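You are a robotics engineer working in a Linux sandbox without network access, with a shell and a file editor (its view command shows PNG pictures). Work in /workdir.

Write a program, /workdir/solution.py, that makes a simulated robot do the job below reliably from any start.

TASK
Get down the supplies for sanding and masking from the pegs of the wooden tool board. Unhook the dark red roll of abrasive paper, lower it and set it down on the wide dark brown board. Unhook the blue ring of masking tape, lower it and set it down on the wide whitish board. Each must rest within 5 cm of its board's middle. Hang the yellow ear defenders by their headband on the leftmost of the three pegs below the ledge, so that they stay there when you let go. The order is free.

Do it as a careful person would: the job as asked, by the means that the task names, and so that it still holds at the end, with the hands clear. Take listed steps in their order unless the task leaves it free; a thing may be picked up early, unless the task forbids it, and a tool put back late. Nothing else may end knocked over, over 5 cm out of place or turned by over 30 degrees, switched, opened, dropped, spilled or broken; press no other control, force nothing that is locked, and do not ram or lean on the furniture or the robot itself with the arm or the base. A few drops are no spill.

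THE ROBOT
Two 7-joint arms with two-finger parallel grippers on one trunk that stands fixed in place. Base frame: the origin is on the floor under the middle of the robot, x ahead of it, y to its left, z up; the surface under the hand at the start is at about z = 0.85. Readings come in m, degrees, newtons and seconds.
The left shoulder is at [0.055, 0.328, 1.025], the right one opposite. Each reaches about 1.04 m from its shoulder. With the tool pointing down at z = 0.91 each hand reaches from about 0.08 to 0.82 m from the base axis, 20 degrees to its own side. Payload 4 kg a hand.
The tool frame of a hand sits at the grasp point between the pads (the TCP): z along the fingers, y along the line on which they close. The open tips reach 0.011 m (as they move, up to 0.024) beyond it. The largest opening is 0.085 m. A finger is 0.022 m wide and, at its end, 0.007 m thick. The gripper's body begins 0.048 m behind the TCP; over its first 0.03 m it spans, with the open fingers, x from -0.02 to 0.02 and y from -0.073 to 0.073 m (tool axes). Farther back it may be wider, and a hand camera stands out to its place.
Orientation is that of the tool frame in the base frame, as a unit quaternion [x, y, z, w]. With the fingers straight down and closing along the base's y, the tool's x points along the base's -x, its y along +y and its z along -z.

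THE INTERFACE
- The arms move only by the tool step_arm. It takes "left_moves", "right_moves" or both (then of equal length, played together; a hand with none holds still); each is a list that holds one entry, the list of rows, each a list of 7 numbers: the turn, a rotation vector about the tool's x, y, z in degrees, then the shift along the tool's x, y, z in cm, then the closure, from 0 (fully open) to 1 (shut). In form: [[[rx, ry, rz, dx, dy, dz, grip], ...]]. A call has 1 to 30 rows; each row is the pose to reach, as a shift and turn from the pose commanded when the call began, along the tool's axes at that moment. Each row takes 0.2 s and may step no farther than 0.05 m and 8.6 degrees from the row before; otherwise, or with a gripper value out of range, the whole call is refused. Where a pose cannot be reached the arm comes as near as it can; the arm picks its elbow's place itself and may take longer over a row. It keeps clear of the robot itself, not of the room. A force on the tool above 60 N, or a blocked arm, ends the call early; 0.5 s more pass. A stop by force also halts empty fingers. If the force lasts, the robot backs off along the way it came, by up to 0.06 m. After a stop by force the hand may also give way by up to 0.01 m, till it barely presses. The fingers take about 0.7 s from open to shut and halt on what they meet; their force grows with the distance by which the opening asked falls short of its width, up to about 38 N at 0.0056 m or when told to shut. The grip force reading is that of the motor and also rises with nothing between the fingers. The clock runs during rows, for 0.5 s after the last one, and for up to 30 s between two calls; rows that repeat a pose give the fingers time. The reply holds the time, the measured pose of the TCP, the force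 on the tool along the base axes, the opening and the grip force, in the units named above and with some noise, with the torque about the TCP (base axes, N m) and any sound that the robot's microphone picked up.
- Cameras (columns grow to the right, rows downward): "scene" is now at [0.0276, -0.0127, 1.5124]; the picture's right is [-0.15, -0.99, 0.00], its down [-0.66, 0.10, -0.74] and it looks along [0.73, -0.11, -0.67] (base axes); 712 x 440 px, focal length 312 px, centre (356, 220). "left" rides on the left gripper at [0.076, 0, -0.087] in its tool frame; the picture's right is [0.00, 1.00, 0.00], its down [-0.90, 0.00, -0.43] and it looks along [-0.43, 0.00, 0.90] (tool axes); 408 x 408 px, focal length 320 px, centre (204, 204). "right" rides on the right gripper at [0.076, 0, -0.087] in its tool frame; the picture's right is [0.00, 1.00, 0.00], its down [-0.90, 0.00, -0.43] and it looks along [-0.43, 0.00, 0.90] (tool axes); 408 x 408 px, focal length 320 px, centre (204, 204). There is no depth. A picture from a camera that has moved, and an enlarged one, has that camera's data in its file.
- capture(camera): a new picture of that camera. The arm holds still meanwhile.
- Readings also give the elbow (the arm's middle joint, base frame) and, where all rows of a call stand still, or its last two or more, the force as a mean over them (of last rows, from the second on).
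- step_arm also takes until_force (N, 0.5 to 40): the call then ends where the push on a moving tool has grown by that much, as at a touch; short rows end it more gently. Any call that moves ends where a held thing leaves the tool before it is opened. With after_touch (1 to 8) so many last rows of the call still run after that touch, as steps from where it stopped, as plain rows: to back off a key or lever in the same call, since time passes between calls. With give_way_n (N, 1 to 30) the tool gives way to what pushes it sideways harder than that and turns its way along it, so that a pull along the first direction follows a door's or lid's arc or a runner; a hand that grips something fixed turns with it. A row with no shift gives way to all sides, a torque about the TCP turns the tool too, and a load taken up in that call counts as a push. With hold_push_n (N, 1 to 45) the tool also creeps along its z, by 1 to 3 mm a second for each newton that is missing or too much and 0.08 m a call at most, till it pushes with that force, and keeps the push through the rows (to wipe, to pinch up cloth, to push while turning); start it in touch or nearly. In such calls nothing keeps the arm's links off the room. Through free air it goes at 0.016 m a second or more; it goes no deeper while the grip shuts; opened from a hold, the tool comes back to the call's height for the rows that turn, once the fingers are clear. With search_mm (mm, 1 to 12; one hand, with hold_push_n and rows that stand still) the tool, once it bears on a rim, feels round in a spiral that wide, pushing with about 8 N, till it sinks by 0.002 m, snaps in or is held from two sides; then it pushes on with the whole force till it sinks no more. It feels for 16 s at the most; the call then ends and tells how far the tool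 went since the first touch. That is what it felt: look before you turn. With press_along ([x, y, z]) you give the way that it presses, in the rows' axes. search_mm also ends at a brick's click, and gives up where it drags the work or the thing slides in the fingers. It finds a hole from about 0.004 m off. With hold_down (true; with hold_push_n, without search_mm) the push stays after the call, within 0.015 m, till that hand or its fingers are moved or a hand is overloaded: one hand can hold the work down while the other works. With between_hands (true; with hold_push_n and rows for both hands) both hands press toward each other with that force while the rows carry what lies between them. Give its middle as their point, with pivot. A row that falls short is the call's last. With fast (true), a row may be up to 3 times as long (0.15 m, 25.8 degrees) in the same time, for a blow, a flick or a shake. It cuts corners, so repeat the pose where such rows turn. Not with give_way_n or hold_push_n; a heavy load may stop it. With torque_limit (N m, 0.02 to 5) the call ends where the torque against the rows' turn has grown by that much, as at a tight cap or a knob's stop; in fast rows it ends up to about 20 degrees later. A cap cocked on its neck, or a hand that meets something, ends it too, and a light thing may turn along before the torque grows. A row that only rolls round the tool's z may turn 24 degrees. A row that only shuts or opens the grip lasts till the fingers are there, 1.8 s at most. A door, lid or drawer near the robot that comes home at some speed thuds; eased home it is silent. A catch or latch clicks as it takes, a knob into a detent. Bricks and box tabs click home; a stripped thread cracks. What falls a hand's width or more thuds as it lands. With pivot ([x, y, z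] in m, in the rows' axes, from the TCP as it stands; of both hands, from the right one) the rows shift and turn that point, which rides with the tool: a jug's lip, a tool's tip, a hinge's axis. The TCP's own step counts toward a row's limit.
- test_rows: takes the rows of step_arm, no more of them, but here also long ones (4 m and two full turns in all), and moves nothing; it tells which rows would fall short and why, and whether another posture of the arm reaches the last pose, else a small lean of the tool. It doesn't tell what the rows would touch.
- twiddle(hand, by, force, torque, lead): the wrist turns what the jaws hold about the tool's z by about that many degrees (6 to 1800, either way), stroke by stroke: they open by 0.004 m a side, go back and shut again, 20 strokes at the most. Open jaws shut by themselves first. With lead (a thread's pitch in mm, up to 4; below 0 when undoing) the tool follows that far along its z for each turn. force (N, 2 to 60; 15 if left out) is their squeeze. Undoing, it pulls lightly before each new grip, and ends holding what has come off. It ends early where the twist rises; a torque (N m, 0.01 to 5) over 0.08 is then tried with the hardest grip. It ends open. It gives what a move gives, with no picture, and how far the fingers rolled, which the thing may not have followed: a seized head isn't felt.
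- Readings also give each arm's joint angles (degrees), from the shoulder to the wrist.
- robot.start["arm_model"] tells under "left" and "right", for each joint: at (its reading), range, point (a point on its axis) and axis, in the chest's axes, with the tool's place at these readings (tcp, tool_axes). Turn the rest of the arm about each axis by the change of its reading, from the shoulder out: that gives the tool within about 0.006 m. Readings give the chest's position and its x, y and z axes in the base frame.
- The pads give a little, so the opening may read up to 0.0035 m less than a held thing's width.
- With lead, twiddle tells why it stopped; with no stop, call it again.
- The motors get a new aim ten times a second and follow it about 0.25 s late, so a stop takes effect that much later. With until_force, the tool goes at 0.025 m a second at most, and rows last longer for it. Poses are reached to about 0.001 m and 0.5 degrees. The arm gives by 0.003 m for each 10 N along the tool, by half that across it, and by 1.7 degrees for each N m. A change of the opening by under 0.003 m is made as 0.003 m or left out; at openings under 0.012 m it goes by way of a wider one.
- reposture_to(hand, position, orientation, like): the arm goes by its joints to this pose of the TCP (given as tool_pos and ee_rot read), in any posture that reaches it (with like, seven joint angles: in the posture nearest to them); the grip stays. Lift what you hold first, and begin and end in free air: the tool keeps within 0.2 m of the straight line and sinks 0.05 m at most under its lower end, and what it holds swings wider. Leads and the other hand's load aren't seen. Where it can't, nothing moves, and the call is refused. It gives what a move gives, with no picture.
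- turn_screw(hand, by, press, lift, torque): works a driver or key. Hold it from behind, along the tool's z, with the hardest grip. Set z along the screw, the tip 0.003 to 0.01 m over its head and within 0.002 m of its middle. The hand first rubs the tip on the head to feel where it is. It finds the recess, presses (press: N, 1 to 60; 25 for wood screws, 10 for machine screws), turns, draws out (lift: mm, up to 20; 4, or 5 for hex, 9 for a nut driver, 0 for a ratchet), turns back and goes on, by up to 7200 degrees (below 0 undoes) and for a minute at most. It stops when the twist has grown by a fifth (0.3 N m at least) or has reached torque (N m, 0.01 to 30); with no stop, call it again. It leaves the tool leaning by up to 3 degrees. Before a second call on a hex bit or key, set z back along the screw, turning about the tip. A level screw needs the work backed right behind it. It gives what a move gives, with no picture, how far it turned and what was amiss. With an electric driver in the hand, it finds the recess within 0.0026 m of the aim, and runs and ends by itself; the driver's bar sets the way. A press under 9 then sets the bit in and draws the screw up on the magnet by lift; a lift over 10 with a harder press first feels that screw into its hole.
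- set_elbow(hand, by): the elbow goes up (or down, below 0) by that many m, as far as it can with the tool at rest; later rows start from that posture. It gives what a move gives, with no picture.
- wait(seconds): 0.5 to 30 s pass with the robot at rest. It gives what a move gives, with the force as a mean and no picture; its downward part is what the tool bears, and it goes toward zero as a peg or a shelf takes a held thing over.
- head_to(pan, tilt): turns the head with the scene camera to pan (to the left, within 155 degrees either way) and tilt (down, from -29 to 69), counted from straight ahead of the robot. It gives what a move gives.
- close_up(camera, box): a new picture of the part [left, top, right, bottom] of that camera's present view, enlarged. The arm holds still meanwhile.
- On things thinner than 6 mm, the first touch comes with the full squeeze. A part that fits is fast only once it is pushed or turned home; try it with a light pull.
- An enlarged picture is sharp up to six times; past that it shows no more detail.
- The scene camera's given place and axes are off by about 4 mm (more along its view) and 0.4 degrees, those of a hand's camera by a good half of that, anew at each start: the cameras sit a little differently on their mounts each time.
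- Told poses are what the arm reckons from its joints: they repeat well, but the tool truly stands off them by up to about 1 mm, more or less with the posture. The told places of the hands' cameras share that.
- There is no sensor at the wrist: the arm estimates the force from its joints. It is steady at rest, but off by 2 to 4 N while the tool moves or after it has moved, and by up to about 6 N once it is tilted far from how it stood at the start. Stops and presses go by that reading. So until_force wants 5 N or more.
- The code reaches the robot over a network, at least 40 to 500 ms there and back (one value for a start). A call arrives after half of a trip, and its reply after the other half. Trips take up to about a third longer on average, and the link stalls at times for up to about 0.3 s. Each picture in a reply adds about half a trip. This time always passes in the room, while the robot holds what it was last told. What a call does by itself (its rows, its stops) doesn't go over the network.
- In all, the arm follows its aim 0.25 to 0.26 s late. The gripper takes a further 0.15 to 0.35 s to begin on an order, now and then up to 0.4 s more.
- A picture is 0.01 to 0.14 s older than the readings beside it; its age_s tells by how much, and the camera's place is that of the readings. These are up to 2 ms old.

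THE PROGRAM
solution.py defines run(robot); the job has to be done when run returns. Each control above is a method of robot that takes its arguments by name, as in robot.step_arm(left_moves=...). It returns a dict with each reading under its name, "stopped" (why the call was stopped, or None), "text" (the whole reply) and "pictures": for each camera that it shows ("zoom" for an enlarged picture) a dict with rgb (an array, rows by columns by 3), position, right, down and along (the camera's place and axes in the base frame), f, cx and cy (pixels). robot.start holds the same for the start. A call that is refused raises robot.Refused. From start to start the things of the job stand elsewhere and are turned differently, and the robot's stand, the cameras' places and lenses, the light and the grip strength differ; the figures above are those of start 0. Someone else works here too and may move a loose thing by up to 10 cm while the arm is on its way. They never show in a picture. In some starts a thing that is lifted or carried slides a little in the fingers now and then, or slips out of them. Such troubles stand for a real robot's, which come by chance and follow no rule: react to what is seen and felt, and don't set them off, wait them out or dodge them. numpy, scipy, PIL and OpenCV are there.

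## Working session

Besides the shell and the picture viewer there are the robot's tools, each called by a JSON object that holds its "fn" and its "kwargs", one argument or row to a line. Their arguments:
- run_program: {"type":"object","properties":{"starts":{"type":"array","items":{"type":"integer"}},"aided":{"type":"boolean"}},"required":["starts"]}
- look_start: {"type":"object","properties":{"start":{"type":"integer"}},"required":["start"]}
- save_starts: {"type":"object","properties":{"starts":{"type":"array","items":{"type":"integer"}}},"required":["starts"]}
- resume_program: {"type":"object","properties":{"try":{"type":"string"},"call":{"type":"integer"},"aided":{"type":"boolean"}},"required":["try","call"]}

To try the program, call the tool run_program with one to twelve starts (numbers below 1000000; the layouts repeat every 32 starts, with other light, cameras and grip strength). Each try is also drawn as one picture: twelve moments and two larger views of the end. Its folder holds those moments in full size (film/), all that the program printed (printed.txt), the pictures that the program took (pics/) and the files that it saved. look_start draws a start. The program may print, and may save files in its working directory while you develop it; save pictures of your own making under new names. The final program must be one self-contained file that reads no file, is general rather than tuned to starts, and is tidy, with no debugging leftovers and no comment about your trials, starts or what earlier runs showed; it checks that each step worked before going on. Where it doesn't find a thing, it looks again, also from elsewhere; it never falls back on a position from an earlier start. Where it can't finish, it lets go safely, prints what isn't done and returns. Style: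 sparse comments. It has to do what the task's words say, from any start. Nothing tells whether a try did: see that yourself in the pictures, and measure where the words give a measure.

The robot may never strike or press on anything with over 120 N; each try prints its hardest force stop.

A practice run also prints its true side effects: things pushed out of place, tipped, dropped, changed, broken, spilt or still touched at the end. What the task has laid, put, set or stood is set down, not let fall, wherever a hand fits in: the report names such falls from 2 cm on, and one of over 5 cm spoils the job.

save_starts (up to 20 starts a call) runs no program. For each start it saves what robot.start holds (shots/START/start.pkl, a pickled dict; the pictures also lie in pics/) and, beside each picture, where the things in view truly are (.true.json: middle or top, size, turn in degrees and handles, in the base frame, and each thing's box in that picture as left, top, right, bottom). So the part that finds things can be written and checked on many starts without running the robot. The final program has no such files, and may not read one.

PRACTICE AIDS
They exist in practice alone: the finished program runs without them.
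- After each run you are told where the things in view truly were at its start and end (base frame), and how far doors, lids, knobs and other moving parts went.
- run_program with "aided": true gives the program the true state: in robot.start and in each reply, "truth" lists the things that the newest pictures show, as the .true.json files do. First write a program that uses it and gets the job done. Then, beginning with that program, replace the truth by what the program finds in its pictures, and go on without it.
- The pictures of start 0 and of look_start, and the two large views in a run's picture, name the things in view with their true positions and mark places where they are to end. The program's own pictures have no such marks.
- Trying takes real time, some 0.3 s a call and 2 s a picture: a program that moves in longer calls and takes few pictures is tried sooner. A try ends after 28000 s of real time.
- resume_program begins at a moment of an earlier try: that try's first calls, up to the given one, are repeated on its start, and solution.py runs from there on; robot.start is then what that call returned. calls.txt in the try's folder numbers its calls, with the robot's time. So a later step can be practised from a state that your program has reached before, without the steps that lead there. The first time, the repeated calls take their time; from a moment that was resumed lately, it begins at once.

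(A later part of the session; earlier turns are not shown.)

```bash
cd /workdir; cat dev/30_ear.py dev/40_board.py
```

```text
# ---------------------------------------------------------------- ear defenders

# Their own frame: origin in the middle of the headband's arc, y toward its crown, z across the band.
BAND_RADIUS, BAND_HALF_WIDTH, CUP_DROP = 0.054, 0.016, 0.0835
HOOK_DEPTH = 0.026
DEFENDER_BALLS = np.array([[0.03, -CUP_DROP, 0, 0.052], [-0.03, -CUP_DROP, 0, 0.052], [0, 0.02, 0, 0.045]])


def band_point(degrees, radius=BAND_RADIUS):
    return radius * np.array([np.sin(np.radians(degrees)), np.cos(np.radians(degrees)), 0])


def defender_pieces():
    """Convex pieces as (points, label): 1 is black, 2 is yellow."""
    def section(degrees):
        half = BAND_HALF_WIDTH * min(1, (142 - abs(degrees)) / 55)
        return [band_point(degrees, BAND_RADIUS + r) + Z * z for r in (-0.0025, 0.0025) for z in (-half, half)]

    def cup(*slices):
        return np.vstack([circle(np.zeros(3), X, size, 16) * [1, 0.05, 0.041] + [x, -CUP_DROP, 0]
                          for x, size in slices])

    steps = np.linspace(-112, 112, 13)
    pieces = [(np.array(section(a) + section(b)), 1) for a, b in zip(steps, steps[1:])]
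    for side in ([1, 1, 1], [-1, 1, 1]):
        pieces.append((cup((0.0135, 0.9), (0.018, 0.97), (0.0275, 0.97)) * side, 1))
        pieces.append((cup((0.0275, 1), (0.035, 1), (0.051, 0.875), (0.059, 0.59)) * side, 2))
    return pieces


DEFENDERS = defender_pieces()
DEFENDER_POINTS = np.vstack([points for points, _ in DEFENDERS])


def lying(x, y, yaw, side=0):
    """Their pose on the bench: flat on both cups and the band's edge, or (side 1 or -1) on the back of one cup."""
    if side:
        return np.array([x, y, BENCH + 0.064]), turn(Z, yaw) @ turn(Y, -90 * side)
    return np.array([x, y, BENCH + 0.026]), turn(Z, yaw) @ turn(X, -10.5)


def side_of(pose):
    return round(0.7 * pose[1][2, 0])


def swung(pose, yaw):
    """Their pose turned about the upright through their middle."""
    middle = pose[0] - pose[1][:, 1] * CUP_DROP / 2
    return middle + turn(Z, yaw) @ (pose[0] - middle), turn(Z, yaw) @ pose[1]


def tipped(pose):
    """A pose in the same place, with one cup on the bench, from which they settle flat."""
    origin, axes = pose[0], frame(Z, pose[1][:, 1]) @ turn(Y, -35)
    return origin + Z * (BENCH - lowest((origin, axes))), axes


def hanging(peg):
    """Their pose on the peg with this tip, the cups held a little away from the wall."""
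    axes = turn(Y, 8) @ frame(-X, Z)
    return peg - axes[:, 2] * HOOK_DEPTH - axes[:, 1] * (BAND_RADIUS - 0.004 - PEG_RADIUS), axes


def hanging_askew(peg, pitch, yaw):
    """A pose on the peg, turned about the crown and drawn off the wall, and how far the crown is behind the tip."""
    origin, axes = hanging(peg)
    crown, spin = origin + axes @ band_point(0), turn(Z, yaw) @ turn(Y, -pitch)
    origin, turned = crown + spin @ (origin - crown), spin @ axes
    drawn = max(origin[0] + (DEFENDER_POINTS @ turned[0]).max() + 0.006 - peg[0] - PEG_LENGTH, 0)
    return (origin + axes[:, 2] * drawn, turned), HOOK_DEPTH - drawn


def nudged(pose, x):
    return pose[0] + x[:3], Rot.from_rotvec(x[3:]).as_matrix() @ pose[1]


def draw_defenders(view, origin, axes):
    image = np.zeros(view.shape, np.uint8)
    placed = [(origin + points @ axes.T, label) for points, label in DEFENDERS]
    for points, label in sorted(placed, key=lambda piece: -np.linalg.norm(piece[0].mean(0) - view.origin)):
        if view.depth(points).min() > 0.01:
            view.paint(image, points, label)
    return image


def colour_areas(view, pose, near):
    """Square centimetres of their black and of their yellow parts that show that colour, less those that don't."""
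    image = draw_defenders(view, *pose)
    x, y, w, h = cv2.boundingRect(image)
    box = np.s_[y:y + h, x:x + w]
    agree = [colour[box][image[box] == label].sum() for label, colour in ((1, view.black), (2, view.yellow))]
    return np.array(agree) * (100 * view.depth(near) / view.f) ** 2


def defenders_score(views, pose, near):
    return np.mean([colour_areas(view, pose, near) @ [2, 1] for view in views])


def defenders_match(view, pose):
    """Share of their visible black parts, or of the yellow ones if less, that has the right colour."""
    image = draw_defenders(view, *pose) * (1 - view.hidden)
    black, yellow = image == 1, image == 2
    share = (view.black[black] > -0.5).sum() / max(black.sum(), 100)
    return min(share, (view.yellow[yellow] > -0.5).mean()) if yellow.sum() > 0.5 * black.sum() + 1 else share


def fit_lying(views, pose):
    origin, axes = pose
    start = np.array([*origin[:2], np.degrees(np.arctan2(-axes[0, 1], axes[1, 1]))])
    rest = partial(lying, side=side_of(pose))
    return rest(*start + climb(lambda d: defenders_score(views, rest(*start + d), origin), [0.008, 0.008, 6], 2))


def lowest(pose):
    return pose[0][2] + (DEFENDER_POINTS @ pose[1][2]).min()


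def fit_loose(views, pose, on_bench):
    steps = np.array([0.008] * 3 + [0.15] * 3)

    def score(d):
        new = nudged(pose, d)
        afloat = max(abs(lowest(new) - BENCH - 0.015) - 0.015, 0) if on_bench else 0
        return defenders_score(views, new, pose[0]) - 0.05 * ((d / steps) ** 2).sum() - 2000 * afloat

    return nudged(pose, climb(score, steps, 3))


def refit_defenders(views, pose):
    """At rest on the bare bench unless another pose is clearly the better one."""
    flat = fit_lying(views, pose)
    raised = flat[0] + 0.025 * unit(views[-1].origin - flat[0]), flat[1]
    fits = [flat] + [fit_loose(views, start, True) for start in (pose, raised)]
    scores = [defenders_score(views, fit, pose[0]) for fit in fits]
    log('refit', len(views), np.round(scores, 1), [round(min(defenders_match(v, fit) for v in views), 2) for fit in fits], [fit[0] for fit in fits])  #D
    scores[0] += 0.07 * abs(scores[0])
    return fits[np.argmax(scores)]


def find_defenders(view, near=None):
    """Their pose on or just over the bench, or None."""
    def evidence(pose):
        areas = colour_areas(view, pose, pose[0])
        return min(areas @ [2, 1], 5 * areas.min())

    count, _, stats, middles = cv2.connectedComponentsWithStats(view.mask('yellow'))
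    fits = []
    for i in 1 + np.argsort(-stats[1:count, cv2.CC_STAT_AREA])[:8]:
        cup = view.at_height(middles[i], BENCH + 0.05)
        area = stats[i, cv2.CC_STAT_AREA] * (view.depth(cup) / view.f) ** 2
        if 3e-4 < area < 0.012 and 0.16 < cup[0] < 1.05 and (near is None or np.linalg.norm(cup - near) < 0.3):
            for side, height, offsets, tries in ((0, 0.05, (-0.043, 0.043), 3), (1, 0.11, (0,), 1)):
                cup = view.at_height(middles[i], BENCH + height)
                guesses = [lying(*(cup + turn(Z, yaw) @ [offset, CUP_DROP, 0])[:2], yaw, side)
                           for yaw in range(0, 360, 15) for offset in offsets]
                guesses.sort(key=lambda pose: -defenders_score([view], pose, cup))
                fits += [fit_lying([view], pose) for pose in guesses[:tries]]
    if not fits:
        return None
    pose = refit_defenders([view], max(fits, key=evidence))
    log('defenders', pose[0], pose[1][:, 1], pose[1][:, 2], round(defenders_match(view, pose), 2), colour_areas(view, pose, pose[0]), evidence(pose))  #D
    return pose if defenders_match(view, pose) > 0.55 and evidence(pose) > 40 else None


def track_defenders(views, pose):
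    """Their pose from all these views together. Views from before they were moved are thrown out."""
    while True:
        seen = refit_defenders(views, pose)
        log('track', seen[0], seen[1][:, 1], seen[1][:, 2], [round(defenders_match(view, seen), 2) for view in views])  #D
        if min(defenders_match(view, seen) for view in views) > 0.75 and defenders_score(views, seen, seen[0]) > 30:
            return seen
        if len(views) == 1:
            return find_defenders(views[0], pose[0])
        del views[:-1]


def fit_held_band(view, tool, held):
    """Their pose in the tool frame after the band has slid or turned between the pads."""
    pad = Z * 0.012

    def pose(x):
        spin = Rot.from_rotvec(x[2:]).as_matrix()
        return pad + spin @ (held[0] - pad) + [x[0], 0, x[1]], spin @ held[1]

    steps = np.array([0.004, 0.004, 0.08, 0.08, 0.08])
    best = pose(climb(lambda x: defenders_score([view], placed(tool, pose(x)), tool[0]) - 0.1 * ((x / steps) ** 2).sum(),
                      steps, 2))
    log('held', best[0], round(apart(best, held), 4), Rot.from_matrix(best[1] @ held[1].T).as_rotvec(degrees=True), round(defenders_match(view, placed(tool, best)), 2))  #D
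    return best if defenders_match(view, placed(tool, best)) > 0.6 else held


def on_peg(view, peg):
    pose = fit_loose([view], hanging(peg), False)
    crown, wanted = (placed(p, (band_point(0), np.eye(3)))[0] for p in (pose, hanging(peg)))
    log('on_peg', crown - wanted, round(defenders_match(view, pose), 2), angle(pose[1][:, 1], Z))  #D
    return defenders_match(view, pose) > 0.55 and np.linalg.norm(crown - wanted) < 0.05


def band_grasp(degrees, lean):
    """Tool pose in their frame for a pinch on the band, beside its crown and with the camera on the crown's side."""
    radial = unit(band_point(degrees))
    axes = frame(-Z, radial * np.sign(degrees)) @ turn(Y, lean)
    return radial * 0.052 + Z * 0.003 - axes[:, 2] * 0.0115, axes


def edge_grasp(lean, roll):
    """Tool pose in their frame for a pinch across both edges of the band, next to one cup."""
    axes = frame(-X, Z) @ turn(Y, lean) @ turn(Z, roll)
    return band_point(80) - axes[:, 2] * 0.005, axes


# ---------------------------------------------------------------- boards and pegs

CELL = 0.004


def bench_grid(middle, half, z):
    xs, ys = (m + np.arange(-h, h, CELL) for m, h in zip(middle[:2], half))
    return np.stack(np.meshgrid(xs, ys, [z], indexing='ij'), -1)[:, :, 0]


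def board_signs(board, view, grid):
    """Per cell: 1 where it looks like the board and -1 like the bench; and the change of that look along x and y."""
    if board.pale:
        measure = -(view.warmth + 0.15 * view.light) / 0.15
    else:
        measure = (view.purple - 0.03 * view.light) / 0.11
    other = view.mask('blue') | view.mask('red') | view.mask('yellow') | (view.light < 3.3)
    other |= (view.tint < -0.3) & ~view.glare
    layers = np.dstack([cv2.GaussianBlur(measure, (0, 0), 1.2), cv2.dilate(other, np.ones((5, 5))), view.glare])
    values, seen = view.sample(layers.astype(np.float32), grid)
    level, seen, glare = values[..., 0], seen & (values[..., 1] < 0.5), values[..., 2] > 0.5
    across = np.outer([-1, -1, 0, 1, 1], [1, 1, 1]) / 6
    slope = np.dstack([cv2.filter2D(level, -1, kernel) for kernel in (across, across.T)])
    slope[cv2.erode(seen.astype(np.uint8), np.ones((5, 5))) == 0] = np.nan
    area = (seen & glare) * np.float32(0 if board.pale else -1)
    seen &= ~glare
    if seen.sum() > 200:
        bench = np.percentile(level[seen], 30)
        for size in ((200, 200), (50, 50), (50, 50)):
            bare = (seen & (np.abs(level - bench) < 0.5)).astype(np.float32)
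            total, share = (cv2.blur(cv2.blur(image, size), size) for image in (bare * level, bare))
            bench = (total + 0.01 * bench) / (share + 0.01)
        area += np.clip((level - bench - 0.45) * 4, -1, 1) * (seen & (level - bench < 2.2))
    return area, slope


def find_board(board, views, before=None):
    """The middle of the board's top and its long way, or None. With 'before' it follows a board seen earlier."""
    middle, half = (before[0], (0.27, 0.27)) if before else (np.array([0.48, 0]), (0.33, 0.9))
    grid = bench_grid(middle, half, BENCH + board.height)
    areas, slopes = zip(*(board_signs(board, view, grid) for view in views))
    area = sum(areas)
    like, unlike = np.minimum(area, 3 * area), np.minimum(-0.7 * area, -1.4 * area)
    cells = bench_grid(np.zeros(2), (0.16, 0.16), 0)
    best = None
    for yaw in range(0, 180, 3):
        axes = turn(Z, yaw)
        along = cells @ axes[:, :2]
        beyond = np.abs(along) - BOARD_SIZE / 2
        border = (beyond.max(-1) > 0.004) & (beyond.max(-1) < 0.024)
        terms = [(like, (beyond.max(-1) < 0) * 0.05), (unlike, border * 0.05)]
        for k, side in product((0, 1), (1, -1)):
            drop = np.nansum(np.clip((np.array(slopes) @ axes[:2, k] * -side - 0.15) * 5, -1, 1), 0)
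            edge = np.maximum(1 - np.abs(beyond[..., k]) / CELL, 0) * (beyond[..., 1 - k] < 0)
            terms.append((drop, edge * (along[..., k] * side > 0) * (1.5, 1)[k]))
        score = sum(cv2.filter2D(image.astype(np.float32), -1, weight, borderType=cv2.BORDER_CONSTANT)
                    for image, weight in terms) * CELL / (2 * BOARD_SIZE.sum())
        if before:
            score = score - 0.6 * np.linalg.norm(grid - before[0], axis=-1) + 0.05 * abs(axes[:, 0] @ before[1])
        cell = np.unravel_index(np.argmax(score), score.shape)
        if best is None or score[cell] > best[0]:
            best = score[cell], grid[cell], axes[:, 0]
    log('board', board.name, best)  #D
    return best[1:] if best[0] > (0.4 if before else 0.75) else None


def find_peg(views, near, slack):
    """The bare steel tip of a peg, and how clearly it shows in the worst of the views."""
    steps = [np.arange(-s, s, 0.001) for s in slack]
    grid = near + np.stack(np.meshgrid(*steps, indexing='ij'), -1).reshape(len(steps[0]), -1, 3)
    spots = []
    for view in views:
        size = PEG_RADIUS * view.f / view.depth(near)
        spot = cv2.GaussianBlur(view.warmth, (0, 0), 2.5 * size) - cv2.GaussianBlur(view.warmth, (0, 0), 0.6 * size)
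        values, seen = view.sample(spot, grid)
        spots.append(values * seen)
    cell = np.unravel_index(np.argmax(np.sum(spots, 0) + np.min(spots, 0)), grid.shape[:2])
    return grid[cell], min(s[cell] for s in spots)
```

```bash
cd /workdir; cat dev/50_arm.py dev/60_body.py
```

```text
# ---------------------------------------------------------------- arms

def rot_z(a):
    c, s, o, i = np.cos(a), np.sin(a), np.zeros_like(a), np.ones_like(a)
    return np.moveaxis(np.array([[c, -s, o], [s, c, o], [o, o, i]]), (0, 1), (-2, -1))


def rot_y(a):
    c, s, o, i = np.cos(a), np.sin(a), np.zeros_like(a), np.ones_like(a)
    return np.moveaxis(np.array([[c, o, s], [o, i, o], [-s, o, c]]), (0, 1), (-2, -1))


def euler_zyz(R, flip):
    return (np.arctan2(flip * R[:, 1, 2], flip * R[:, 0, 2]), flip * np.arccos(np.clip(R[:, 2, 2], -1, 1)),
            np.arctan2(flip * R[:, 2, 1], -flip * R[:, 2, 0]))


class Arm:
    """Kinematics of one arm, worked out from the robot's own model of it."""

    def __init__(self, model, chest):
        points = np.array(model['point'] + [model['tcp']], float)
        axes = np.array(model['axis'], float)
        self.tool = np.array(model['tool_axes'], float).T
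        for i, at in enumerate(model['at']):
            R = turn(axes[i], -at)
            points[i + 1:] = (points[i + 1:] - points[i]) @ R.T + points[i]
            axes[i + 1:] = axes[i + 1:] @ R.T
            self.tool = R @ self.tool
        self.points = points + chest
        self.sign = np.sign([axes[i, 1 if i % 2 else 2] for i in range(7)])
        self.low, self.high = np.array(model['range'], float).T
        self.shoulder = np.array([*self.points[0, :2], self.points[1, 2]])
        self.upper, self.fore, self.hand = np.diff(self.points[[1, 3, 5, 7], 2])

    def forward(self, q):
        """Elbow, wrist, TCP and tool axes for each row of joint angles."""
        a = np.radians(np.atleast_2d(q)) * self.sign
        R, p, places = np.eye(3), self.points[0], []
        for i in range(7):
            R = R @ (rot_y if i % 2 else rot_z)(a[:, i])
            p = p + R @ (self.points[i + 1] - self.points[i])
            places.append(p)
        return places[2], places[4], places[6], R @ self.tool

    def postures(self, p, R):
        """Joint angles that reach a pose, for a sweep of elbow places."""
        line = p - self.hand * R[:, 2] - self.shoulder
        d = np.linalg.norm(line)
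        if not 0.2 < d < self.upper + self.fore - 0.01:
            return np.zeros((0, 7))
        n = line / d
        up = unit(Z - n * n[2])
        swivel = np.radians(np.arange(-70, 71, 5.0))
        along = (d * d + self.upper ** 2 - self.fore ** 2) / (2 * d)
        out = np.outer(np.cos(swivel), up) + np.outer(np.sin(swivel), np.cross(n, up))
        elbow = n * along + out * np.sqrt(self.upper ** 2 - along ** 2)
        u, f = elbow / self.upper, (line - elbow) / self.fore
        y = np.cross(u, f)
        y /= np.linalg.norm(y, axis=1, keepdims=True)
        upper = np.stack([np.cross(y, u), y, u], -1)
        bend = np.arccos(np.clip((u * f).sum(1), -1, 1))
        wrist = np.swapaxes(upper @ rot_y(bend), 1, 2) @ R @ self.tool.T
        q = np.degrees(np.concatenate([np.column_stack([*euler_zyz(upper, a), bend, *euler_zyz(wrist, b)])
                                       for a in (1, -1) for b in (1, -1)])) * self.sign
        return q[((q > self.low + 4) & (q < self.high - 4)).all(1)]

    def strain(self, q):
        """Low for an elbow-up posture far from the joints' ends and from a stretched arm."""
        room = np.minimum(q - self.low, self.high - q)
        return (((q / [110, 400, 55, 1e3, 90, 300, 200]) ** 2).sum(-1) + np.exp(-(room - 4) / 9).sum(-1) * 2
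                + (np.maximum(60 - q[..., 3], 0) / 20) ** 2 + 0.4 * np.exp(-(q[..., 5] / 15) ** 2))

    def effort(self, p, R):
        q = self.postures(p, R)
        return self.strain(q).min() if len(q) else np.inf


# ---------------------------------------------------------------- moving

# Balls (x, y, z, radius) in the tool frame that cover fingers, gripper, camera and wrist.
HAND_BALLS = np.array([[0, 0.03, 0, 0.025], [0, -0.03, 0, 0.025], [0, 0.045, -0.055, 0.03], [0, -0.045, -0.055, 0.03],
                       [0.076, 0, -0.09, 0.025], [0, 0, -0.11, 0.05], [0.04, 0, -0.16, 0.06], [0, 0, -0.22, 0.05]])


class Body:
    """The robot's controls, with paths that keep clear of the room."""

    def __init__(self, robot):
        self.robot = robot
        self.now = robot.start
        chest = np.array(robot.start['chest position'])
        self.arms = {h: Arm(robot.start['arm_model'][h], chest) for h in HANDS}
        self.closure = dict.fromkeys(HANDS, 0.0)
        self.load = dict.fromkeys(HANDS)
        self.peg = None

    def call(self, control, **args):
        reply = getattr(self.robot, control)(**args)
        if 'left_tool_pos' in reply:
            self.now = reply
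        return reply

    def pose(self, hand):
        return np.array(self.now[hand + '_tool_pos']), Rot.from_quat(self.now[hand + '_ee_rot']).as_matrix()

    def joints(self, hand):
        return np.array(self.now[hand + '_joint angles'], float)

    def width(self, hand):
        return self.now[hand + '_gripper_width']

    def balls(self, hand, q, load=True):
        """Centres (postures, balls, 3) and radii of balls that cover the arm and what it holds."""
        arm = self.arms[hand]
        elbow, wrist, tcp, R = arm.forward(q)
        t = np.linspace(0, 1, 5)[:, None]
        upper = arm.shoulder + (elbow - arm.shoulder)[:, None] * t[:-1]
        fore = elbow[:, None] + (wrist - elbow)[:, None] * t
        tool = HAND_BALLS if self.load[hand] is None or not load else np.vstack([HAND_BALLS, self.load[hand]])
        centres = np.concatenate([upper, fore, tcp[:, None] + tool[:, :3] @ np.swapaxes(R, 1, 2)], 1)
        return centres, np.concatenate([[0.07] * 5, [0.06] * 4, tool[:, 3]])

    def clearance(self, hand, q):
        """Least distance of each posture from the bench with its things, the tool board and the other arm."""
        centres, radii = self.balls(hand, q)
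        x, y, z = np.moveaxis(centres, -1, 0)
        gaps = [np.maximum(z - BENCH - 0.07, 0.16 - x)]
        if self.peg is not None:
            ahead, left, up = np.moveaxis(centres - self.peg, -1, 0)
            gaps += [-0.03 - ahead,
                     np.maximum(-0.1 - ahead, z - BENCH - 0.2),
                     np.maximum(-0.42 - ahead, 0.33 - left),
                     np.max([-0.3 - ahead, 0.85 + left, z - BENCH - 0.25], 0)]
        other = HANDS[1 - HANDS.index(hand)]
        others, sizes = self.balls(other, self.joints(other))
        gaps.append((np.linalg.norm(centres[:, :, None] - others[0], axis=-1) - sizes).min(-1))
        return (np.min(gaps, 0) - radii)[:, 1:].min(1)

    def passable(self, hand, a, b):
        """Whether the straight joint path is clear, or at least never tighter than at its ends."""
        gaps = self.clearance(hand, np.linspace(a, b, 25))
        ramp = np.minimum(np.linspace(gaps[0], gaps[0] + 0.08, 25), np.linspace(gaps[-1] + 0.08, gaps[-1], 25))
        return bool((gaps >= np.minimum(ramp, 0.025) - 0.01).all())

    def best_postures(self, hand, p, R, after):
        arm = self.arms[hand]
        q = arm.postures(p, R)
        if not len(q):
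            return q
        gaps = self.clearance(hand, q)
        cost = arm.strain(q) + np.abs(q - after).max(1) / 150 + 30 * np.maximum(0.02 - gaps, 0)
        return q[[i for i in np.argsort(cost) if gaps[i] > -0.1][:8]]

    def route(self, hand, goals):
        """Postures that lead by clear joint paths to one of the goals, with as few stops as can be."""
        arm, start = self.arms[hand], self.joints(hand)
        for goal in goals:
            if self.passable(hand, start, goal):
                return [goal]
        chance = np.random.default_rng(0)
        for goal in goals:
            stops = start + (goal - start) * chance.random((800, 1))
            stops += chance.normal(size=(800, 7)) * chance.random((800, 1)) * [35, 25, 15, 35, 25, 35, 0]
            stops = stops[((stops > arm.low + 5) & (stops < arm.high - 5)).all(1)]
            stops = stops[self.clearance(hand, stops) > 0.025]
            length = np.linalg.norm(stops - start, axis=1) + np.linalg.norm(stops - goal, axis=1)
            rise = np.maximum(arm.forward(stops)[2][:, 2] - BENCH - 0.45, 0)
            outward, inward = [], []
            for q in stops[np.argsort(length + 10 * arm.strain(stops) + 600 * rise)[:200]]:
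                first, second = self.passable(hand, start, q), self.passable(hand, q, goal)
                if first and second:
                    return [q, goal]
                outward += [q] * first
                inward += [q] * second
            for a, b in product(outward[:15], inward[:15]):
                if self.passable(hand, a, b):
                    return [a, b, goal]
        raise Trouble(f'the {hand} arm finds no clear way')

    def go(self, hand, p, R):
        """Travel through free air along a clear path of the joints."""
        route = self.route(hand, self.best_postures(hand, p, R, self.joints(hand))[::2])
        _, _, ps, Rs = self.arms[hand].forward(np.array(route))
        ps[-1], Rs[-1] = p, R
        for stop in zip(ps, Rs, route):
            if self.load[hand] is not None or not self.reposture(hand, *stop):
                self.sweep(hand, *stop)

    def reposture(self, hand, p, R, q):
        try:
            reply = self.call('reposture_to', hand=hand, position=p.tolist(),
                              orientation=Rot.from_matrix(R).as_quat().tolist(), like=q.tolist())
        except self.robot.Refused:
            log('refused', sys.exc_info()[1])  #D
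            return False
        log('go', hand, p, 'q', np.round(q), 'got', np.round(self.joints(hand)), 't', reply['t'], reply['stopped'])  #D
        if reply['stopped']:
            raise Trouble(f'the {hand} arm was stopped on its way')
        return True

    def sweep(self, hand, p, R, q):
        """Lead the tool, gently at both ends, along the curve that it draws when the joints go straight to q."""
        share = np.linspace(0, 1, 400)[:, None]
        _, _, ps, Rs = self.arms[hand].forward(np.linspace(self.joints(hand), q, 400))
        p0, R0 = self.pose(hand)
        ps += (1 - share) * (p0 - ps[0]) + share * (p - ps[-1])
        first, last = (Rot.from_matrix(a @ b.T).as_rotvec() for a, b in ((R0, Rs[0]), (R, Rs[-1])))
        turns = Rot.from_rotvec((1 - share) * first + share * last) * Rot.from_matrix(Rs)
        steps = np.maximum(np.linalg.norm(np.diff(ps, axis=0), axis=1) / 0.022,
                           np.degrees((turns[1:] * turns[:-1].inv()).magnitude()) / 3.8)
        done = np.append(0, np.cumsum(steps))
        t = np.linspace(0, 1, int(done[-1]) + 3)[1:]
        picks = np.minimum(np.searchsorted(done, done[-1] * t * t * (3 - 2 * t)), 399)
        stopped = self.play(hand, list(zip(ps[picks], turns[picks].as_matrix())))
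        log('sweep q', np.round(q), 'got', np.round(self.joints(hand)))  #D
        if stopped:
            raise Trouble(f'the {hand} arm was stopped on its way')

    def slide(self, hand, p, R=None, step=0.02, touch=None):
        """Move along a straight line. Tells whether a touch or stop ended it."""
        p0, R0 = self.pose(hand)
        spin = np.zeros(3) if R is None else Rot.from_matrix(R0.T @ R).as_rotvec()
        n = int(np.ceil(max(np.linalg.norm(p - p0) / step, np.degrees(np.linalg.norm(spin)) / 4, 2)))
        return self.play(hand, [(p0 + (p - p0) * s, R0 @ Rot.from_rotvec(spin * s).as_matrix())
                                for s in np.arange(1, n + 1) / n], touch)

    def play(self, hand, path, touch=None):
        guard = {'until_force': touch} if touch else {}
        for i in range(0, len(path), 30):
            p0, R0 = self.pose(hand)
            rows = [[*Rot.from_matrix(R0.T @ R).as_rotvec(degrees=True).tolist(), *(100 * (p - p0) @ R0).tolist(),
                     self.closure[hand]] for p, R in path[i:i + 30]]
            reply = self.call('step_arm', **{hand + '_moves': [rows]}, **guard)
            log('play', hand, len(rows), path[i:i + 30][-1][0], 'at', self.pose(hand)[0], 'F', reply[hand + '_force'], 'w', self.width(hand), 't', reply['t'], (reply['stopped'] or '')[:110], {k: v for k, v in reply.items() if k not in self.robot.start and 'allow' not in k and k != 'truth'} or '')  #D
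            self.check_load(hand, reply)
            if reply['stopped']:
                return True
            (p, R), (p1, R1) = path[i:i + 30][-1], self.pose(hand)
            if np.linalg.norm(p1 - p) > 0.02 or Rot.from_matrix(R1.T @ R).magnitude() > 0.12:
                raise Trouble(f'the {hand} arm falls short')
        return False

    def reach(self, hand, p, R):
        p0, R0 = self.pose(hand)
        if np.linalg.norm(p - p0) > 0.13 or Rot.from_matrix(R0.T @ R).magnitude() > 0.5:
            self.go(hand, p, R)
        elif self.slide(hand, p, R):
            raise Trouble(f'the {hand} arm was stopped on its way')

    def feel(self, hand, p, R, force, slack):
        """Move slowly to p or to a touch, and tell how far short the tool ends. An early touch is tried again."""
        for again in range(3):
            before = self.pose(hand)[0]
            stopped = self.slide(hand, p, R, step=0.004, touch=force)
            short = np.linalg.norm(self.pose(hand)[0] - p) if stopped else 0.0
            if short < slack or again and np.linalg.norm(self.pose(hand)[0] - before) < 0.005:
                break
        return short

    def grip(self, hand, opening):
        self.closure[hand] = float(np.clip(1 - opening / 0.085, 0, 1))
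        reply = self.call('step_arm', **{hand + '_moves': [[[0] * 6 + [self.closure[hand]]] * 3]})
        log('grip', hand, opening, self.width(hand), reply[hand + '_finger_force'], reply[hand + '_force'], reply['stopped'])  #D
        return self.width(hand)

    def check_load(self, hand, reply):
        if self.load[hand] is not None and (self.width(hand) < 0.0015 or 'left the' in (reply['stopped'] or '')):
            self.load[hand] = None
            raise Trouble('it slipped out of the fingers')

    def park(self, hand):
        p = self.arms[hand].shoulder * [0, 1.35, 0] + [0.27, 0, BENCH + 0.33]
        if np.linalg.norm(self.pose(hand)[0] - p) > 0.02:
            self.go(hand, p, frame(-Z, -Y))

    def look(self, camera, box=None):
        """A new view, with the robot's own parts marked as hiding what lies behind them."""
        if box is None:
            view = View(self.call('capture', camera=camera)['pictures'][camera])
        else:
            view = View(self.call('close_up', camera=camera, box=box)['pictures']['zoom'])
        view.camera = camera
        if camera in HANDS:
            p, R = self.pose(camera)
            parts = [p + block @ R.T for block in finger_blocks(self.width(camera))]
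        else:
            parts = [part for hand in HANDS for part in self.arm_blocks(hand)]
        for part in parts:
            part = part[view.depth(part) > 0.005]
            if len(part) > 3:
                view.paint(view.hidden, part)
        return view

    def arm_blocks(self, hand):
        (centres,), radii = self.balls(hand, self.joints(hand), load=False)
        ball = np.array([unit(d) for d in product((-1, 0, 1), repeat=3) if any(d)])
        points = centres[:, None] + ball * radii[:, None, None] * 1.15
        return [np.vstack([points[i], points[i + 1 if i < 8 else 14]]) for i in range(len(points))]

    def zoom(self, view, point, radius):
        """The scene camera's enlarged view of a place, or None where that is outside its picture."""
        middle, half = view.project(point), max(radius * view.f / view.depth(point), 37)
        size = np.array(view.shape[::-1])
        if (middle < 0).any() or (middle > size).any():
            return None
        box = np.clip([middle - half, middle + half], 0, size)
        return self.look('scene', np.round(box).astype(int).ravel().tolist())
```

```bash
cd /workdir; cat dev/70_job.py
```

```text
# ---------------------------------------------------------------- the job

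class Job(Body):
    """Each step looks first, moves only what is out of place, and tells whether it moved anything."""

    def __init__(self, robot):
        super().__init__(robot)
        self.head = self.home = tuple(robot.start['head pan, tilt'])
        self.overview = None
        self.held = None
        self.cargo = None
        self.upset = False
        self.laid = set()
        self.first_seen = None
        self.troubles = Counter()
        self.failed_grasps = []

    # ---- looking

    def views(self):
        """The usual view of the bench first, then other head poses, then the hand cameras."""
        for hand in HANDS:
            self.park(hand)
        for pan, tilt in ((0, 0), (28, 0), (-28, 0), (0, 22)):
            head = self.home[0] + pan, min(self.home[1] + tilt, 68)
            if head != self.head:
                self.call('head_to', pan=head[0], tilt=head[1])
                self.head, self.overview = head, None
            if head != self.home:
                yield self.look('scene')
                continue
            self.overview = self.overview or self.look('scene')
            yield self.overview
        if self.peg is None:
            return
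        for hand, sides in (('left', (0.1, -0.2)), ('right', (-0.45, -0.75))):
            for side, (ahead, slope) in product(sides, ((-0.5, 0), (-0.28, 0.8))):
                try:
                    self.go(hand, self.peg + [ahead, side, -0.05], frame(slope * X - Z, -Y))
                except Trouble:
                    continue
                yield self.look(hand)
            self.park(hand)

    def search(self, name, find):
        for view in self.views():
            found = find(view)
            if found is not None:
                return found
        raise Trouble(f'the {name} cannot be found')

    def spot_ring(self, ring, view):
        if view.camera in HANDS:
            finds = [find_ring(ring, view)]
        else:
            finds = []
            for _, centre, _ in ring_candidates(ring, view)[:3]:
                zoom = self.zoom(view, centre, 2 * ring.outer)
                finds.append(zoom and find_ring(ring, zoom, centre))
                if finds[-1] and finds[-1][1] > 0.85:
                    break
        return max(filter(None, finds), key=lambda find: find[1], default=[None])[0]

    def locate_pegs(self):
        """The leftmost peg, from the rings that hang on two of the three and from the bare one."""
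        tips = []
        for ring in (TAPE, ROLL):
            try:
                centre = self.search(ring.name, lambda view: self.spot_ring(ring, view))[0]
            except Trouble:
                continue
            if centre[2] > BENCH + 0.2:
                tips.append(centre + Z * (ring.inner - PEG_RADIUS))
        if not tips:
            raise Trouble('the pegs cannot be found')
        right, left = (pick(tips, key=lambda tip: tip[1]) for pick in (min, max))
        self.peg = np.array([min(tip[0] for tip in tips), *left[1:]])
        step, view = Y * (left[1] - right[1]), next(self.views())
        if len(tips) == 2 and not self.bare_peg(view, right - step) and self.bare_peg(view, left + step):
            self.peg = self.peg + step
        log('peg', self.peg)  #D

    def bare_peg(self, view, near):
        zoom = self.zoom(view, near, 0.08)
        log('bare', near, zoom and find_peg([zoom], near, (0.01, 0.03, 0.03)))  #D
        return zoom is not None and find_peg([zoom], near, (0.01, 0.03, 0.03))[1] > 0.1

    def measure_peg(self, hand):
        self.grip(hand, 0.085)
        views = []
        for side in np.array([0.055, -0.055]) * np.sign(self.pose(hand)[0][1] - self.peg[1]):
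            self.reach(hand, self.peg + [-0.12, side, -0.02], frame(X, -Y))
            views.append(self.look(hand))
        tip, clarity = find_peg(views, self.peg - X * 0.02, (0.04, 0.02, 0.02))
        log('tip', tip, clarity, 'was', self.peg)  #D
        self.slide(hand, self.pose(hand)[0] - X * 0.05)
        if clarity < 0.06:
            raise Trouble('the leftmost peg is not seen bare')
        self.peg = tip

    # ---- taking hold and letting go

    def make_room(self, hand):
        self.overview = None
        self.park(HANDS[1 - HANDS.index(hand)])

    def choose(self, options, hands, view, own):
        """The easiest of the (cost, pose, grasp, gap, goal poses) options, as a plan for one hand."""
        crowd = view.clutter * (1 - cv2.dilate(own, np.ones((9, 9))))
        best = np.inf, None
        for (cost, pose, grasp, gap, goals), hand in product(options, hands):
            p, R = placed(pose, grasp)
            arm = self.arms[hand]
            cost += 0.7 * arm.effort(p, R) + 0.3 * (arm.effort(p - R[:, 2] * 0.16, R) + arm.effort(p + Z * 0.07, R))
            cost += 6 * sum(apart((p, R), failed) < 0.03 for failed in self.failed_grasps)
            if cost >= best[0]:
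                continue
            cost += min(min(arm.effort(*placed(goal, grasp)) for goal in goals), 12)
            if p[2] < BENCH + 0.2:
                balls = p + HAND_BALLS[2:, :3] @ R.T
                room = np.minimum(balls[:, 2] - BENCH, self.peg[0] + 0.07 - balls[:, 0]) - HAND_BALLS[2:, 3]
                fingers = np.array(list(product((-0.012, 0, 0.012), np.linspace(-1, 1, 7) * (gap / 2 + 0.022), [0.02])))
                cost += 200 * max(0.01 - room.min(), 0) + 3 * view.sample(crowd, p + fingers @ R.T)[0].mean()
            if cost < best[0]:
                best = cost, Plan(hand, pose, grasp, gap)
        if best[1] is None:
            raise Trouble('it is out of reach')
        log('plan', round(best[0], 2), best[1].hand, *placed(best[1].pose, best[1].grasp)[1].T[1:])  #D
        return best[1]

    def take(self, plan, replan, track):
        """Close in on a thing in stages, looking again at each, and shut the fingers on it."""
        hand, stage, stages, views = plan.hand, 0, (0.15, 0.08, 0.04), []
        self.make_room(hand)
        for _ in range(10):
            p, R = placed(plan.pose, plan.grasp)
            self.reach(hand, p - R[:, 2] * stages[stage], R)
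            views = views[-3:] + [self.look(hand)]
            pose = track(views, plan.pose)
            if pose is None:
                raise Trouble('it is no longer where it was')
            if apart(pose, plan.pose) > 0.022:
                if stage:
                    self.slide(hand, p - R[:, 2] * stages[0])
                plan, stage = replan(pose, [hand], views[-1]), 0
                continue
            plan, stage = plan._replace(pose=pose), stage + 1
            if stage == 1:
                self.grip(hand, plan.gap + 0.02)
            if stage == len(stages):
                break
        else:
            raise Trouble('it does not keep still')
        p, R = placed(plan.pose, plan.grasp)
        self.slide(hand, p - R[:, 2] * 0.036, R)
        self.failed_grasps.append((p, R))
        if self.feel(hand, p, R, 7, 0.006) > 0.006:
            raise Trouble('something is in the way of the fingers')
        if not max(plan.gap - 0.015, 0.002) < self.grip(hand, 0) < plan.gap + 0.014:
            self.grip(hand, plan.gap + 0.02)
            raise Trouble('the fingers did not get a proper hold')
        self.failed_grasps.pop()
        self.held = placed(inverse(self.pose(hand)), plan.pose)
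        return plan

    def carry(self, hand, cargo):
        self.cargo = cargo
        self.load[hand] = np.column_stack([self.held[0] + cargo.balls[:, :3] @ self.held[1].T, cargo.balls[:, 3]])

    def see_held(self, hand):
        view = self.look(hand)
        self.held = self.cargo.refit(view, self.pose(hand), self.held)
        self.carry(hand, self.cargo)
        return view

    def lift(self, hand):
        """Raise a thing clear of its neighbours and draw it in from the bench's edge or from the wall."""
        p, R = self.pose(hand)
        inward = X * np.clip(0.5 - p[0], -0.08, 0.08)
        if self.play(hand, [(p + Z * 0.13 * s + inward * max(2 * s - 1, 0), R) for s in np.linspace(0, 1, 13)[1:]]):
            raise Trouble('it cannot be lifted')

    def tool_for(self, pose, shift=0):
        return placed((pose[0] + shift, pose[1]), inverse(self.held))

    def let_go(self, hand, way, wider):
        self.load[hand] = None
        self.laid.add(self.cargo.name)
        self.grip(hand, self.width(hand) + wider)
        self.slide(hand, self.pose(hand)[0] + way * 0.06, step=0.008)

    def draw_back(self, hand):
        """Get clear of the pegs or of the things on the bench."""
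        p, R = self.pose(hand)
        if self.peg is not None and p[2] > BENCH + 0.25 and p[0] > self.peg[0] - 0.12:
            self.slide(hand, np.array([self.peg[0] - 0.14, *p[1:]]), step=0.01)
        elif p[2] < BENCH + 0.12:
            self.slide(hand, p - R[:, 2] * 0.04, step=0.008)
            self.slide(hand, self.pose(hand)[0] + Z * (BENCH + 0.13 - p[2]), step=0.012)

    def put_aside(self, hand):
        """Set what the hand holds down on a place that is known to be free for it."""
        def cost(pose):
            p, R = self.tool_for(pose, Z * 0.13)
            return self.arms[hand].effort(p, R) + Rot.from_matrix(self.pose(hand)[1].T @ R).magnitude()

        self.see_held(hand)
        pose = min(self.cargo.resting, key=cost)
        log('aside', pose[0], pose[1][:, 1])  #D
        self.reach(hand, *self.tool_for(pose, Z * 0.13))
        self.see_held(hand)
        self.slide(hand, *self.tool_for(pose, Z * 0.07))
        self.feel(hand, *self.tool_for(pose, -Z * 0.025), 6, 0.035)
        self.let_go(hand, -self.pose(hand)[1][:, 2], 0.034)

    def recover(self):
        """After a trouble, get both hands clear, empty and open."""
        if not self.upset:
            return
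        self.overview = None
        for hand in HANDS:
            self.draw_back(hand)
            if self.load[hand] is not None:
                self.put_aside(hand)
                self.draw_back(hand)
            if self.width(hand) < 0.08:
                self.grip(hand, 0.085)
        self.upset = False
        self.call('wait', seconds=2)

    # ---- rings

    def ring_options(self, ring, pose, place):
        centre, axes = pose
        above = place[0] + Z * 0.12
        goals = [ring_flat(ring, above, side * place[1]) for side in (1, -1)]
        if centre[2] > BENCH + 0.2:
            for side, roll in ((-1, 0), (1, 180)):
                yield (0, (centre, frame(axes[:, 2], side * Y)), *ring_grasp(ring, 0, roll), goals)
            return
        goals += [ring_flat(ring, above, side * np.cross(Z, place[1])) for side in (1, -1)]
        for face, way, lean, roll in product((0, 180), range(0, 360, 30), (0, 18, -18, 35, -35), (0, 180)):
            turned = centre, axes @ turn(Y, face) @ turn(Z, way)
            grasp, gap = ring_grasp(ring, lean, roll)
            down = angle(placed(turned, grasp)[1][:, 2], -Z)
            if down < 62:
                yield (lean / 22) ** 2 + (down / 60) ** 2, turned, grasp, gap, goals

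    def lay_ring(self, hand, ring, place):
        """Bring the ring over its board, which is watched on the way down, and set it there."""
        def moved(seen):
            return seen is None or np.linalg.norm(seen[0] - place[0]) > 0.025

        heights, stage, way = (0.13, 0.07), 0, None
        for _ in range(8):
            if way is None:
                ways = [(turn(Z, a) @ place[1], a) for a in (0, 180, 90, 270, 45, 135, 225, 315)]
                way = min(ways, key=lambda w: 1.5 * abs(np.sin(np.radians(w[1]))) + self.arms[hand].effort(
                    *self.tool_for(ring_flat(ring, place[0], w[0]), Z * heights[0])))[0]
            self.reach(hand, *self.tool_for(ring_flat(ring, place[0], way), Z * heights[stage]))
            view = self.see_held(hand)
            seen = find_board(ring.board, [view], place)
            if moved(seen):
                seen = find_board(ring.board, [view, self.look('scene')], place)
            if seen is None:
                raise Trouble(f'the {ring.board.name} is no longer where it was')
            elsewhere, place = moved(seen), seen
            if elsewhere:
                self.draw_back(hand)
                stage, way = 0, None
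            elif stage == 0:
                stage = 1
            else:
                goal = ring_flat(ring, place[0], way)
                self.slide(hand, *self.tool_for(goal, Z * 0.025))
                if 0.002 < self.feel(hand, *self.tool_for(goal, -Z * 0.013), 6, 0.024) < 0.028:
                    self.let_go(hand, -self.pose(hand)[1][:, 2], 0.018)
                    return place
                self.draw_back(hand)
                stage, way = 0, None
        raise Trouble(f'it cannot be set down on the {ring.board.name}')

    def ring_in_place(self, ring, place):
        """Look from close above whether the ring lies flat in the middle of its board."""
        def cost(option):
            hand, p, R = option
            return self.arms[hand].effort(p, R) + 8 * apart(self.pose(hand), (p, R))

        facing = [frame(slope * X - Z, turn(Z, a) @ place[1]) for a in range(0, 360, 90) for slope in (0, 0.35)]
        hand, p, R = min(((h, place[0] - R[:, 2] * 0.17, R) for h in HANDS for R in facing), key=cost)
        self.make_room(hand)
        self.reach(hand, p, R)
        self.grip(hand, 0.085)
        view = self.look(hand)
        found = find_ring(ring, view, place[0])
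        place = find_board(ring.board, [view], place) or find_board(ring.board, [view, self.look('scene')], place)
        return bool(place and found and ring_on(ring, found[0], place, 0.03))

    def bring_down(self, ring):
        place = self.search(ring.board.name, lambda view: find_board(ring.board, [view]))
        pose, view = self.search(ring.name, lambda view: (seen := self.spot_ring(ring, view)) and (seen, view))
        if ring.name in self.laid and (ring_on(ring, pose, place, 0.025) or self.ring_in_place(ring, place)):
            return False
        self.laid.discard(ring.name)

        def replan(pose, hands, view):
            return self.choose(self.ring_options(ring, pose, place), hands, view, view.mask(ring.colour))

        hand, (centre, _), _, _ = self.take(replan(pose, HANDS, view), replan, partial(track_ring, ring))
        resting = [ring_flat(ring, place[0], turn(Z, a) @ place[1]) for a in range(0, 360, 45)]
        self.carry(hand, Cargo(ring.name, np.array([[0, 0, 0, ring.outer]]), resting, partial(fit_held_ring, ring)))
        if centre[2] > BENCH + 0.2:
            p = self.pose(hand)[0]
            if abs(centre[1] - self.peg[1]) < 0.06:
                self.peg = centre + Z * (ring.inner - PEG_RADIUS)
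            self.slide(hand, p + Z * 0.009, step=0.004)
            if self.feel(hand, p + [-0.075, 0, 0.016], None, 12, 0.01) > 0.01:
                raise Trouble('it does not come off its peg')
            self.slide(hand, p + [-0.14, 0, 0.01])
        else:
            self.lift(hand)
        place = self.lay_ring(hand, ring, place)
        if not self.ring_in_place(ring, place):
            raise Trouble(f'it does not lie in the middle of the {ring.board.name}')
        return True

    # ---- ear defenders

    def places_for(self, pose):
        """Where they can be put back: as they lay, or flat in their first place if they stood on one cup."""
        if side_of(pose):
            return [swung(tipped(self.first_seen), yaw) for yaw in range(0, 360, 30)]
        return [swung(pose, yaw) for yaw in (0, 15, -15)]

    def band_options(self, pose):
        if side_of(pose):
            turned = pose[0], pose[1] @ turn(Y, 90 - 90 * side_of(pose))
            for lean, roll in product((0, 25, -25), (0, 180)):
                yield abs(lean) / 15, turned, edge_grasp(lean, roll), 2 * BAND_HALF_WIDTH, self.places_for(pose)
            return
        for face, degrees, lean in product((0, 180), (40, -40, 55, -55), (0, 20, -20)):
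            turned, grasp = (pose[0], pose[1] @ turn(Y, face)), band_grasp(degrees, lean)
            down = angle(placed(turned, grasp)[1][:, 2], -Z)
            sagged = placed(hanging(self.peg), placed(band_grasp(degrees, lean - 6), inverse(grasp)))
            if down < 80:
                yield (abs(degrees) - 40) / 15 + abs(lean) / 2 + (down / 60) ** 2, turned, grasp, 0.01, [sagged]

    def aim_band(self, hand):
        """See how they sit in the fingers now, and find a pose on the peg that keeps the hand under the ledge."""
        self.see_held(hand)
        options = []
        for pitch, yaw in product(range(0, 15, 2), range(-24, 25, 6)):
            goal, depth = hanging_askew(self.peg, pitch, yaw)
            p, R = self.tool_for(goal, Z * 0.022)
            beyond = np.maximum(self.peg + LEDGE_EDGE - p - HAND_BALLS[:, :3] @ R.T, 0)
            gap = (np.hypot(beyond[:, 0], beyond[:, 2]) - HAND_BALLS[:, 3]).min()
            if gap > 0.004 and depth > 0.014 and (effort := self.arms[hand].effort(p, R)) < 9:
                cost = effort + (pitch / 6) ** 2 + (yaw / 12) ** 2 - 300 * depth - 150 * min(gap, 0.015)
                options.append((cost, goal, depth))
                _LOG.append((cost, pitch, yaw, round(depth, 4), round(gap, 4), round(effort, 1)))  #D
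        log('aim', min(_LOG[1:], default=None)); del _LOG[1:]  #D
        if not options:
            raise Trouble('they have turned too far in the fingers')
        return min(options, key=lambda option: option[0])[1:]

    def hook(self, hand):
        """Pass the headband over the peg, lower it until the peg bears it, and let go."""
        out, over = hanging(self.peg)[1][:, 2], Z * 0.022
        goal, depth = self.aim_band(hand)
        for _ in range(3):
            for back in (0.17, 0.075):
                self.reach(hand, *self.tool_for(goal, over + out * back))
                goal, depth = self.aim_band(hand)
            self.slide(hand, *self.tool_for(goal, over + out * 0.06))
            if self.feel(hand, *self.tool_for(goal, over - out * 0.003), 8, depth - 0.01) < depth - 0.01:
                top = self.pose(hand)[0] + out * 0.003
                self.slide(hand, top)
                if 0.002 < self.feel(hand, top - Z * 0.036, None, 5, 0.022) < 0.024:
                    self.let_go(hand, out, 0.018)
                    return
                self.slide(hand, top, step=0.008)
            self.slide(hand, self.pose(hand)[0] + out * 0.07, step=0.008)
        raise Trouble('the headband does not find the peg')

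    def seen_on_peg(self, hand):
        self.make_room(hand)
        self.reach(hand, self.peg + [-0.16, 0, -0.06], frame(X, -Y))
        self.grip(hand, 0.085)
        return on_peg(self.look(hand), self.peg)

    def hang_up(self):
        view = next(self.views())
        zoom = self.zoom(view, hanging(self.peg)[0] - Z * 0.04, 0.16)
        if zoom is not None and zoom.mask('yellow').mean() > 0.01:
            nearest = min(HANDS, key=lambda hand: self.arms[hand].effort(self.peg - X * 0.16, frame(X, -Y)))
            if on_peg(zoom, self.peg) or self.seen_on_peg(nearest):
                return False
        pose, view = self.search('ear defenders', lambda view: (seen := find_defenders(view)) and (seen, view))

        def replan(pose, hands, view):
            return self.choose(self.band_options(pose), hands, view, np.minimum(draw_defenders(view, *pose), 1))

        self.first_seen = self.first_seen or pose
        plan = replan(pose, HANDS, view)
        hand = plan.hand
        self.make_room(hand)
        self.measure_peg(hand)
        pose = self.take(plan, replan, track_defenders).pose
        self.carry(hand, Cargo('ear defenders', DEFENDER_BALLS, self.places_for(pose), fit_held_band))
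        self.lift(hand)
        if side_of(pose):
            raise Trouble('they stood on one cup and have to be laid flat first')
        self.hook(hand)
        if not self.seen_on_peg(hand):
            raise Trouble('they did not stay on the peg')
        return True

    # ---- the whole

    def attempt(self, name, step):
        """Try a step until it works or has failed too often. Tells whether it is done and whether anything moved."""
        before = self.troubles[name]
        while self.troubles[name] < 7:
            try:
                self.recover()
                if self.peg is None:
                    self.locate_pegs()
                return True, step() or self.troubles[name] > before
            except (Trouble, self.robot.Refused) as trouble:
                print(f'{name}: {trouble}')
                log('TROUBLE at t', self.now['t'], name, trouble)  #D
                self.troubles[name] += 1
                self.upset = True
        return False, self.troubles[name] > before

    def finish(self):
        for _ in range(3):
            try:
                self.recover()
                for hand in HANDS:
                    self.park(hand)
                return
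            except (Trouble, self.robot.Refused) as trouble:
                print(f'clearing the hands: {trouble}')
                self.upset = True


def run(robot):
    job = Job(robot)
    steps = {f'{ring.name} onto the {ring.board.name}': partial(job.bring_down, ring) for ring in (TAPE, ROLL)}
    steps['ear defenders onto the leftmost peg'] = job.hang_up
    for _ in range(4):
        job.overview = None
        results = {name: job.attempt(name, step) for name, step in steps.items()}
        if not any(moved for _, moved in results.values()):
            break
    job.finish()
    undone = [name for name, (done, _) in results.items() if not done]
    print('Not done: ' + '; '.join(undone) if undone else 'All done.')
```

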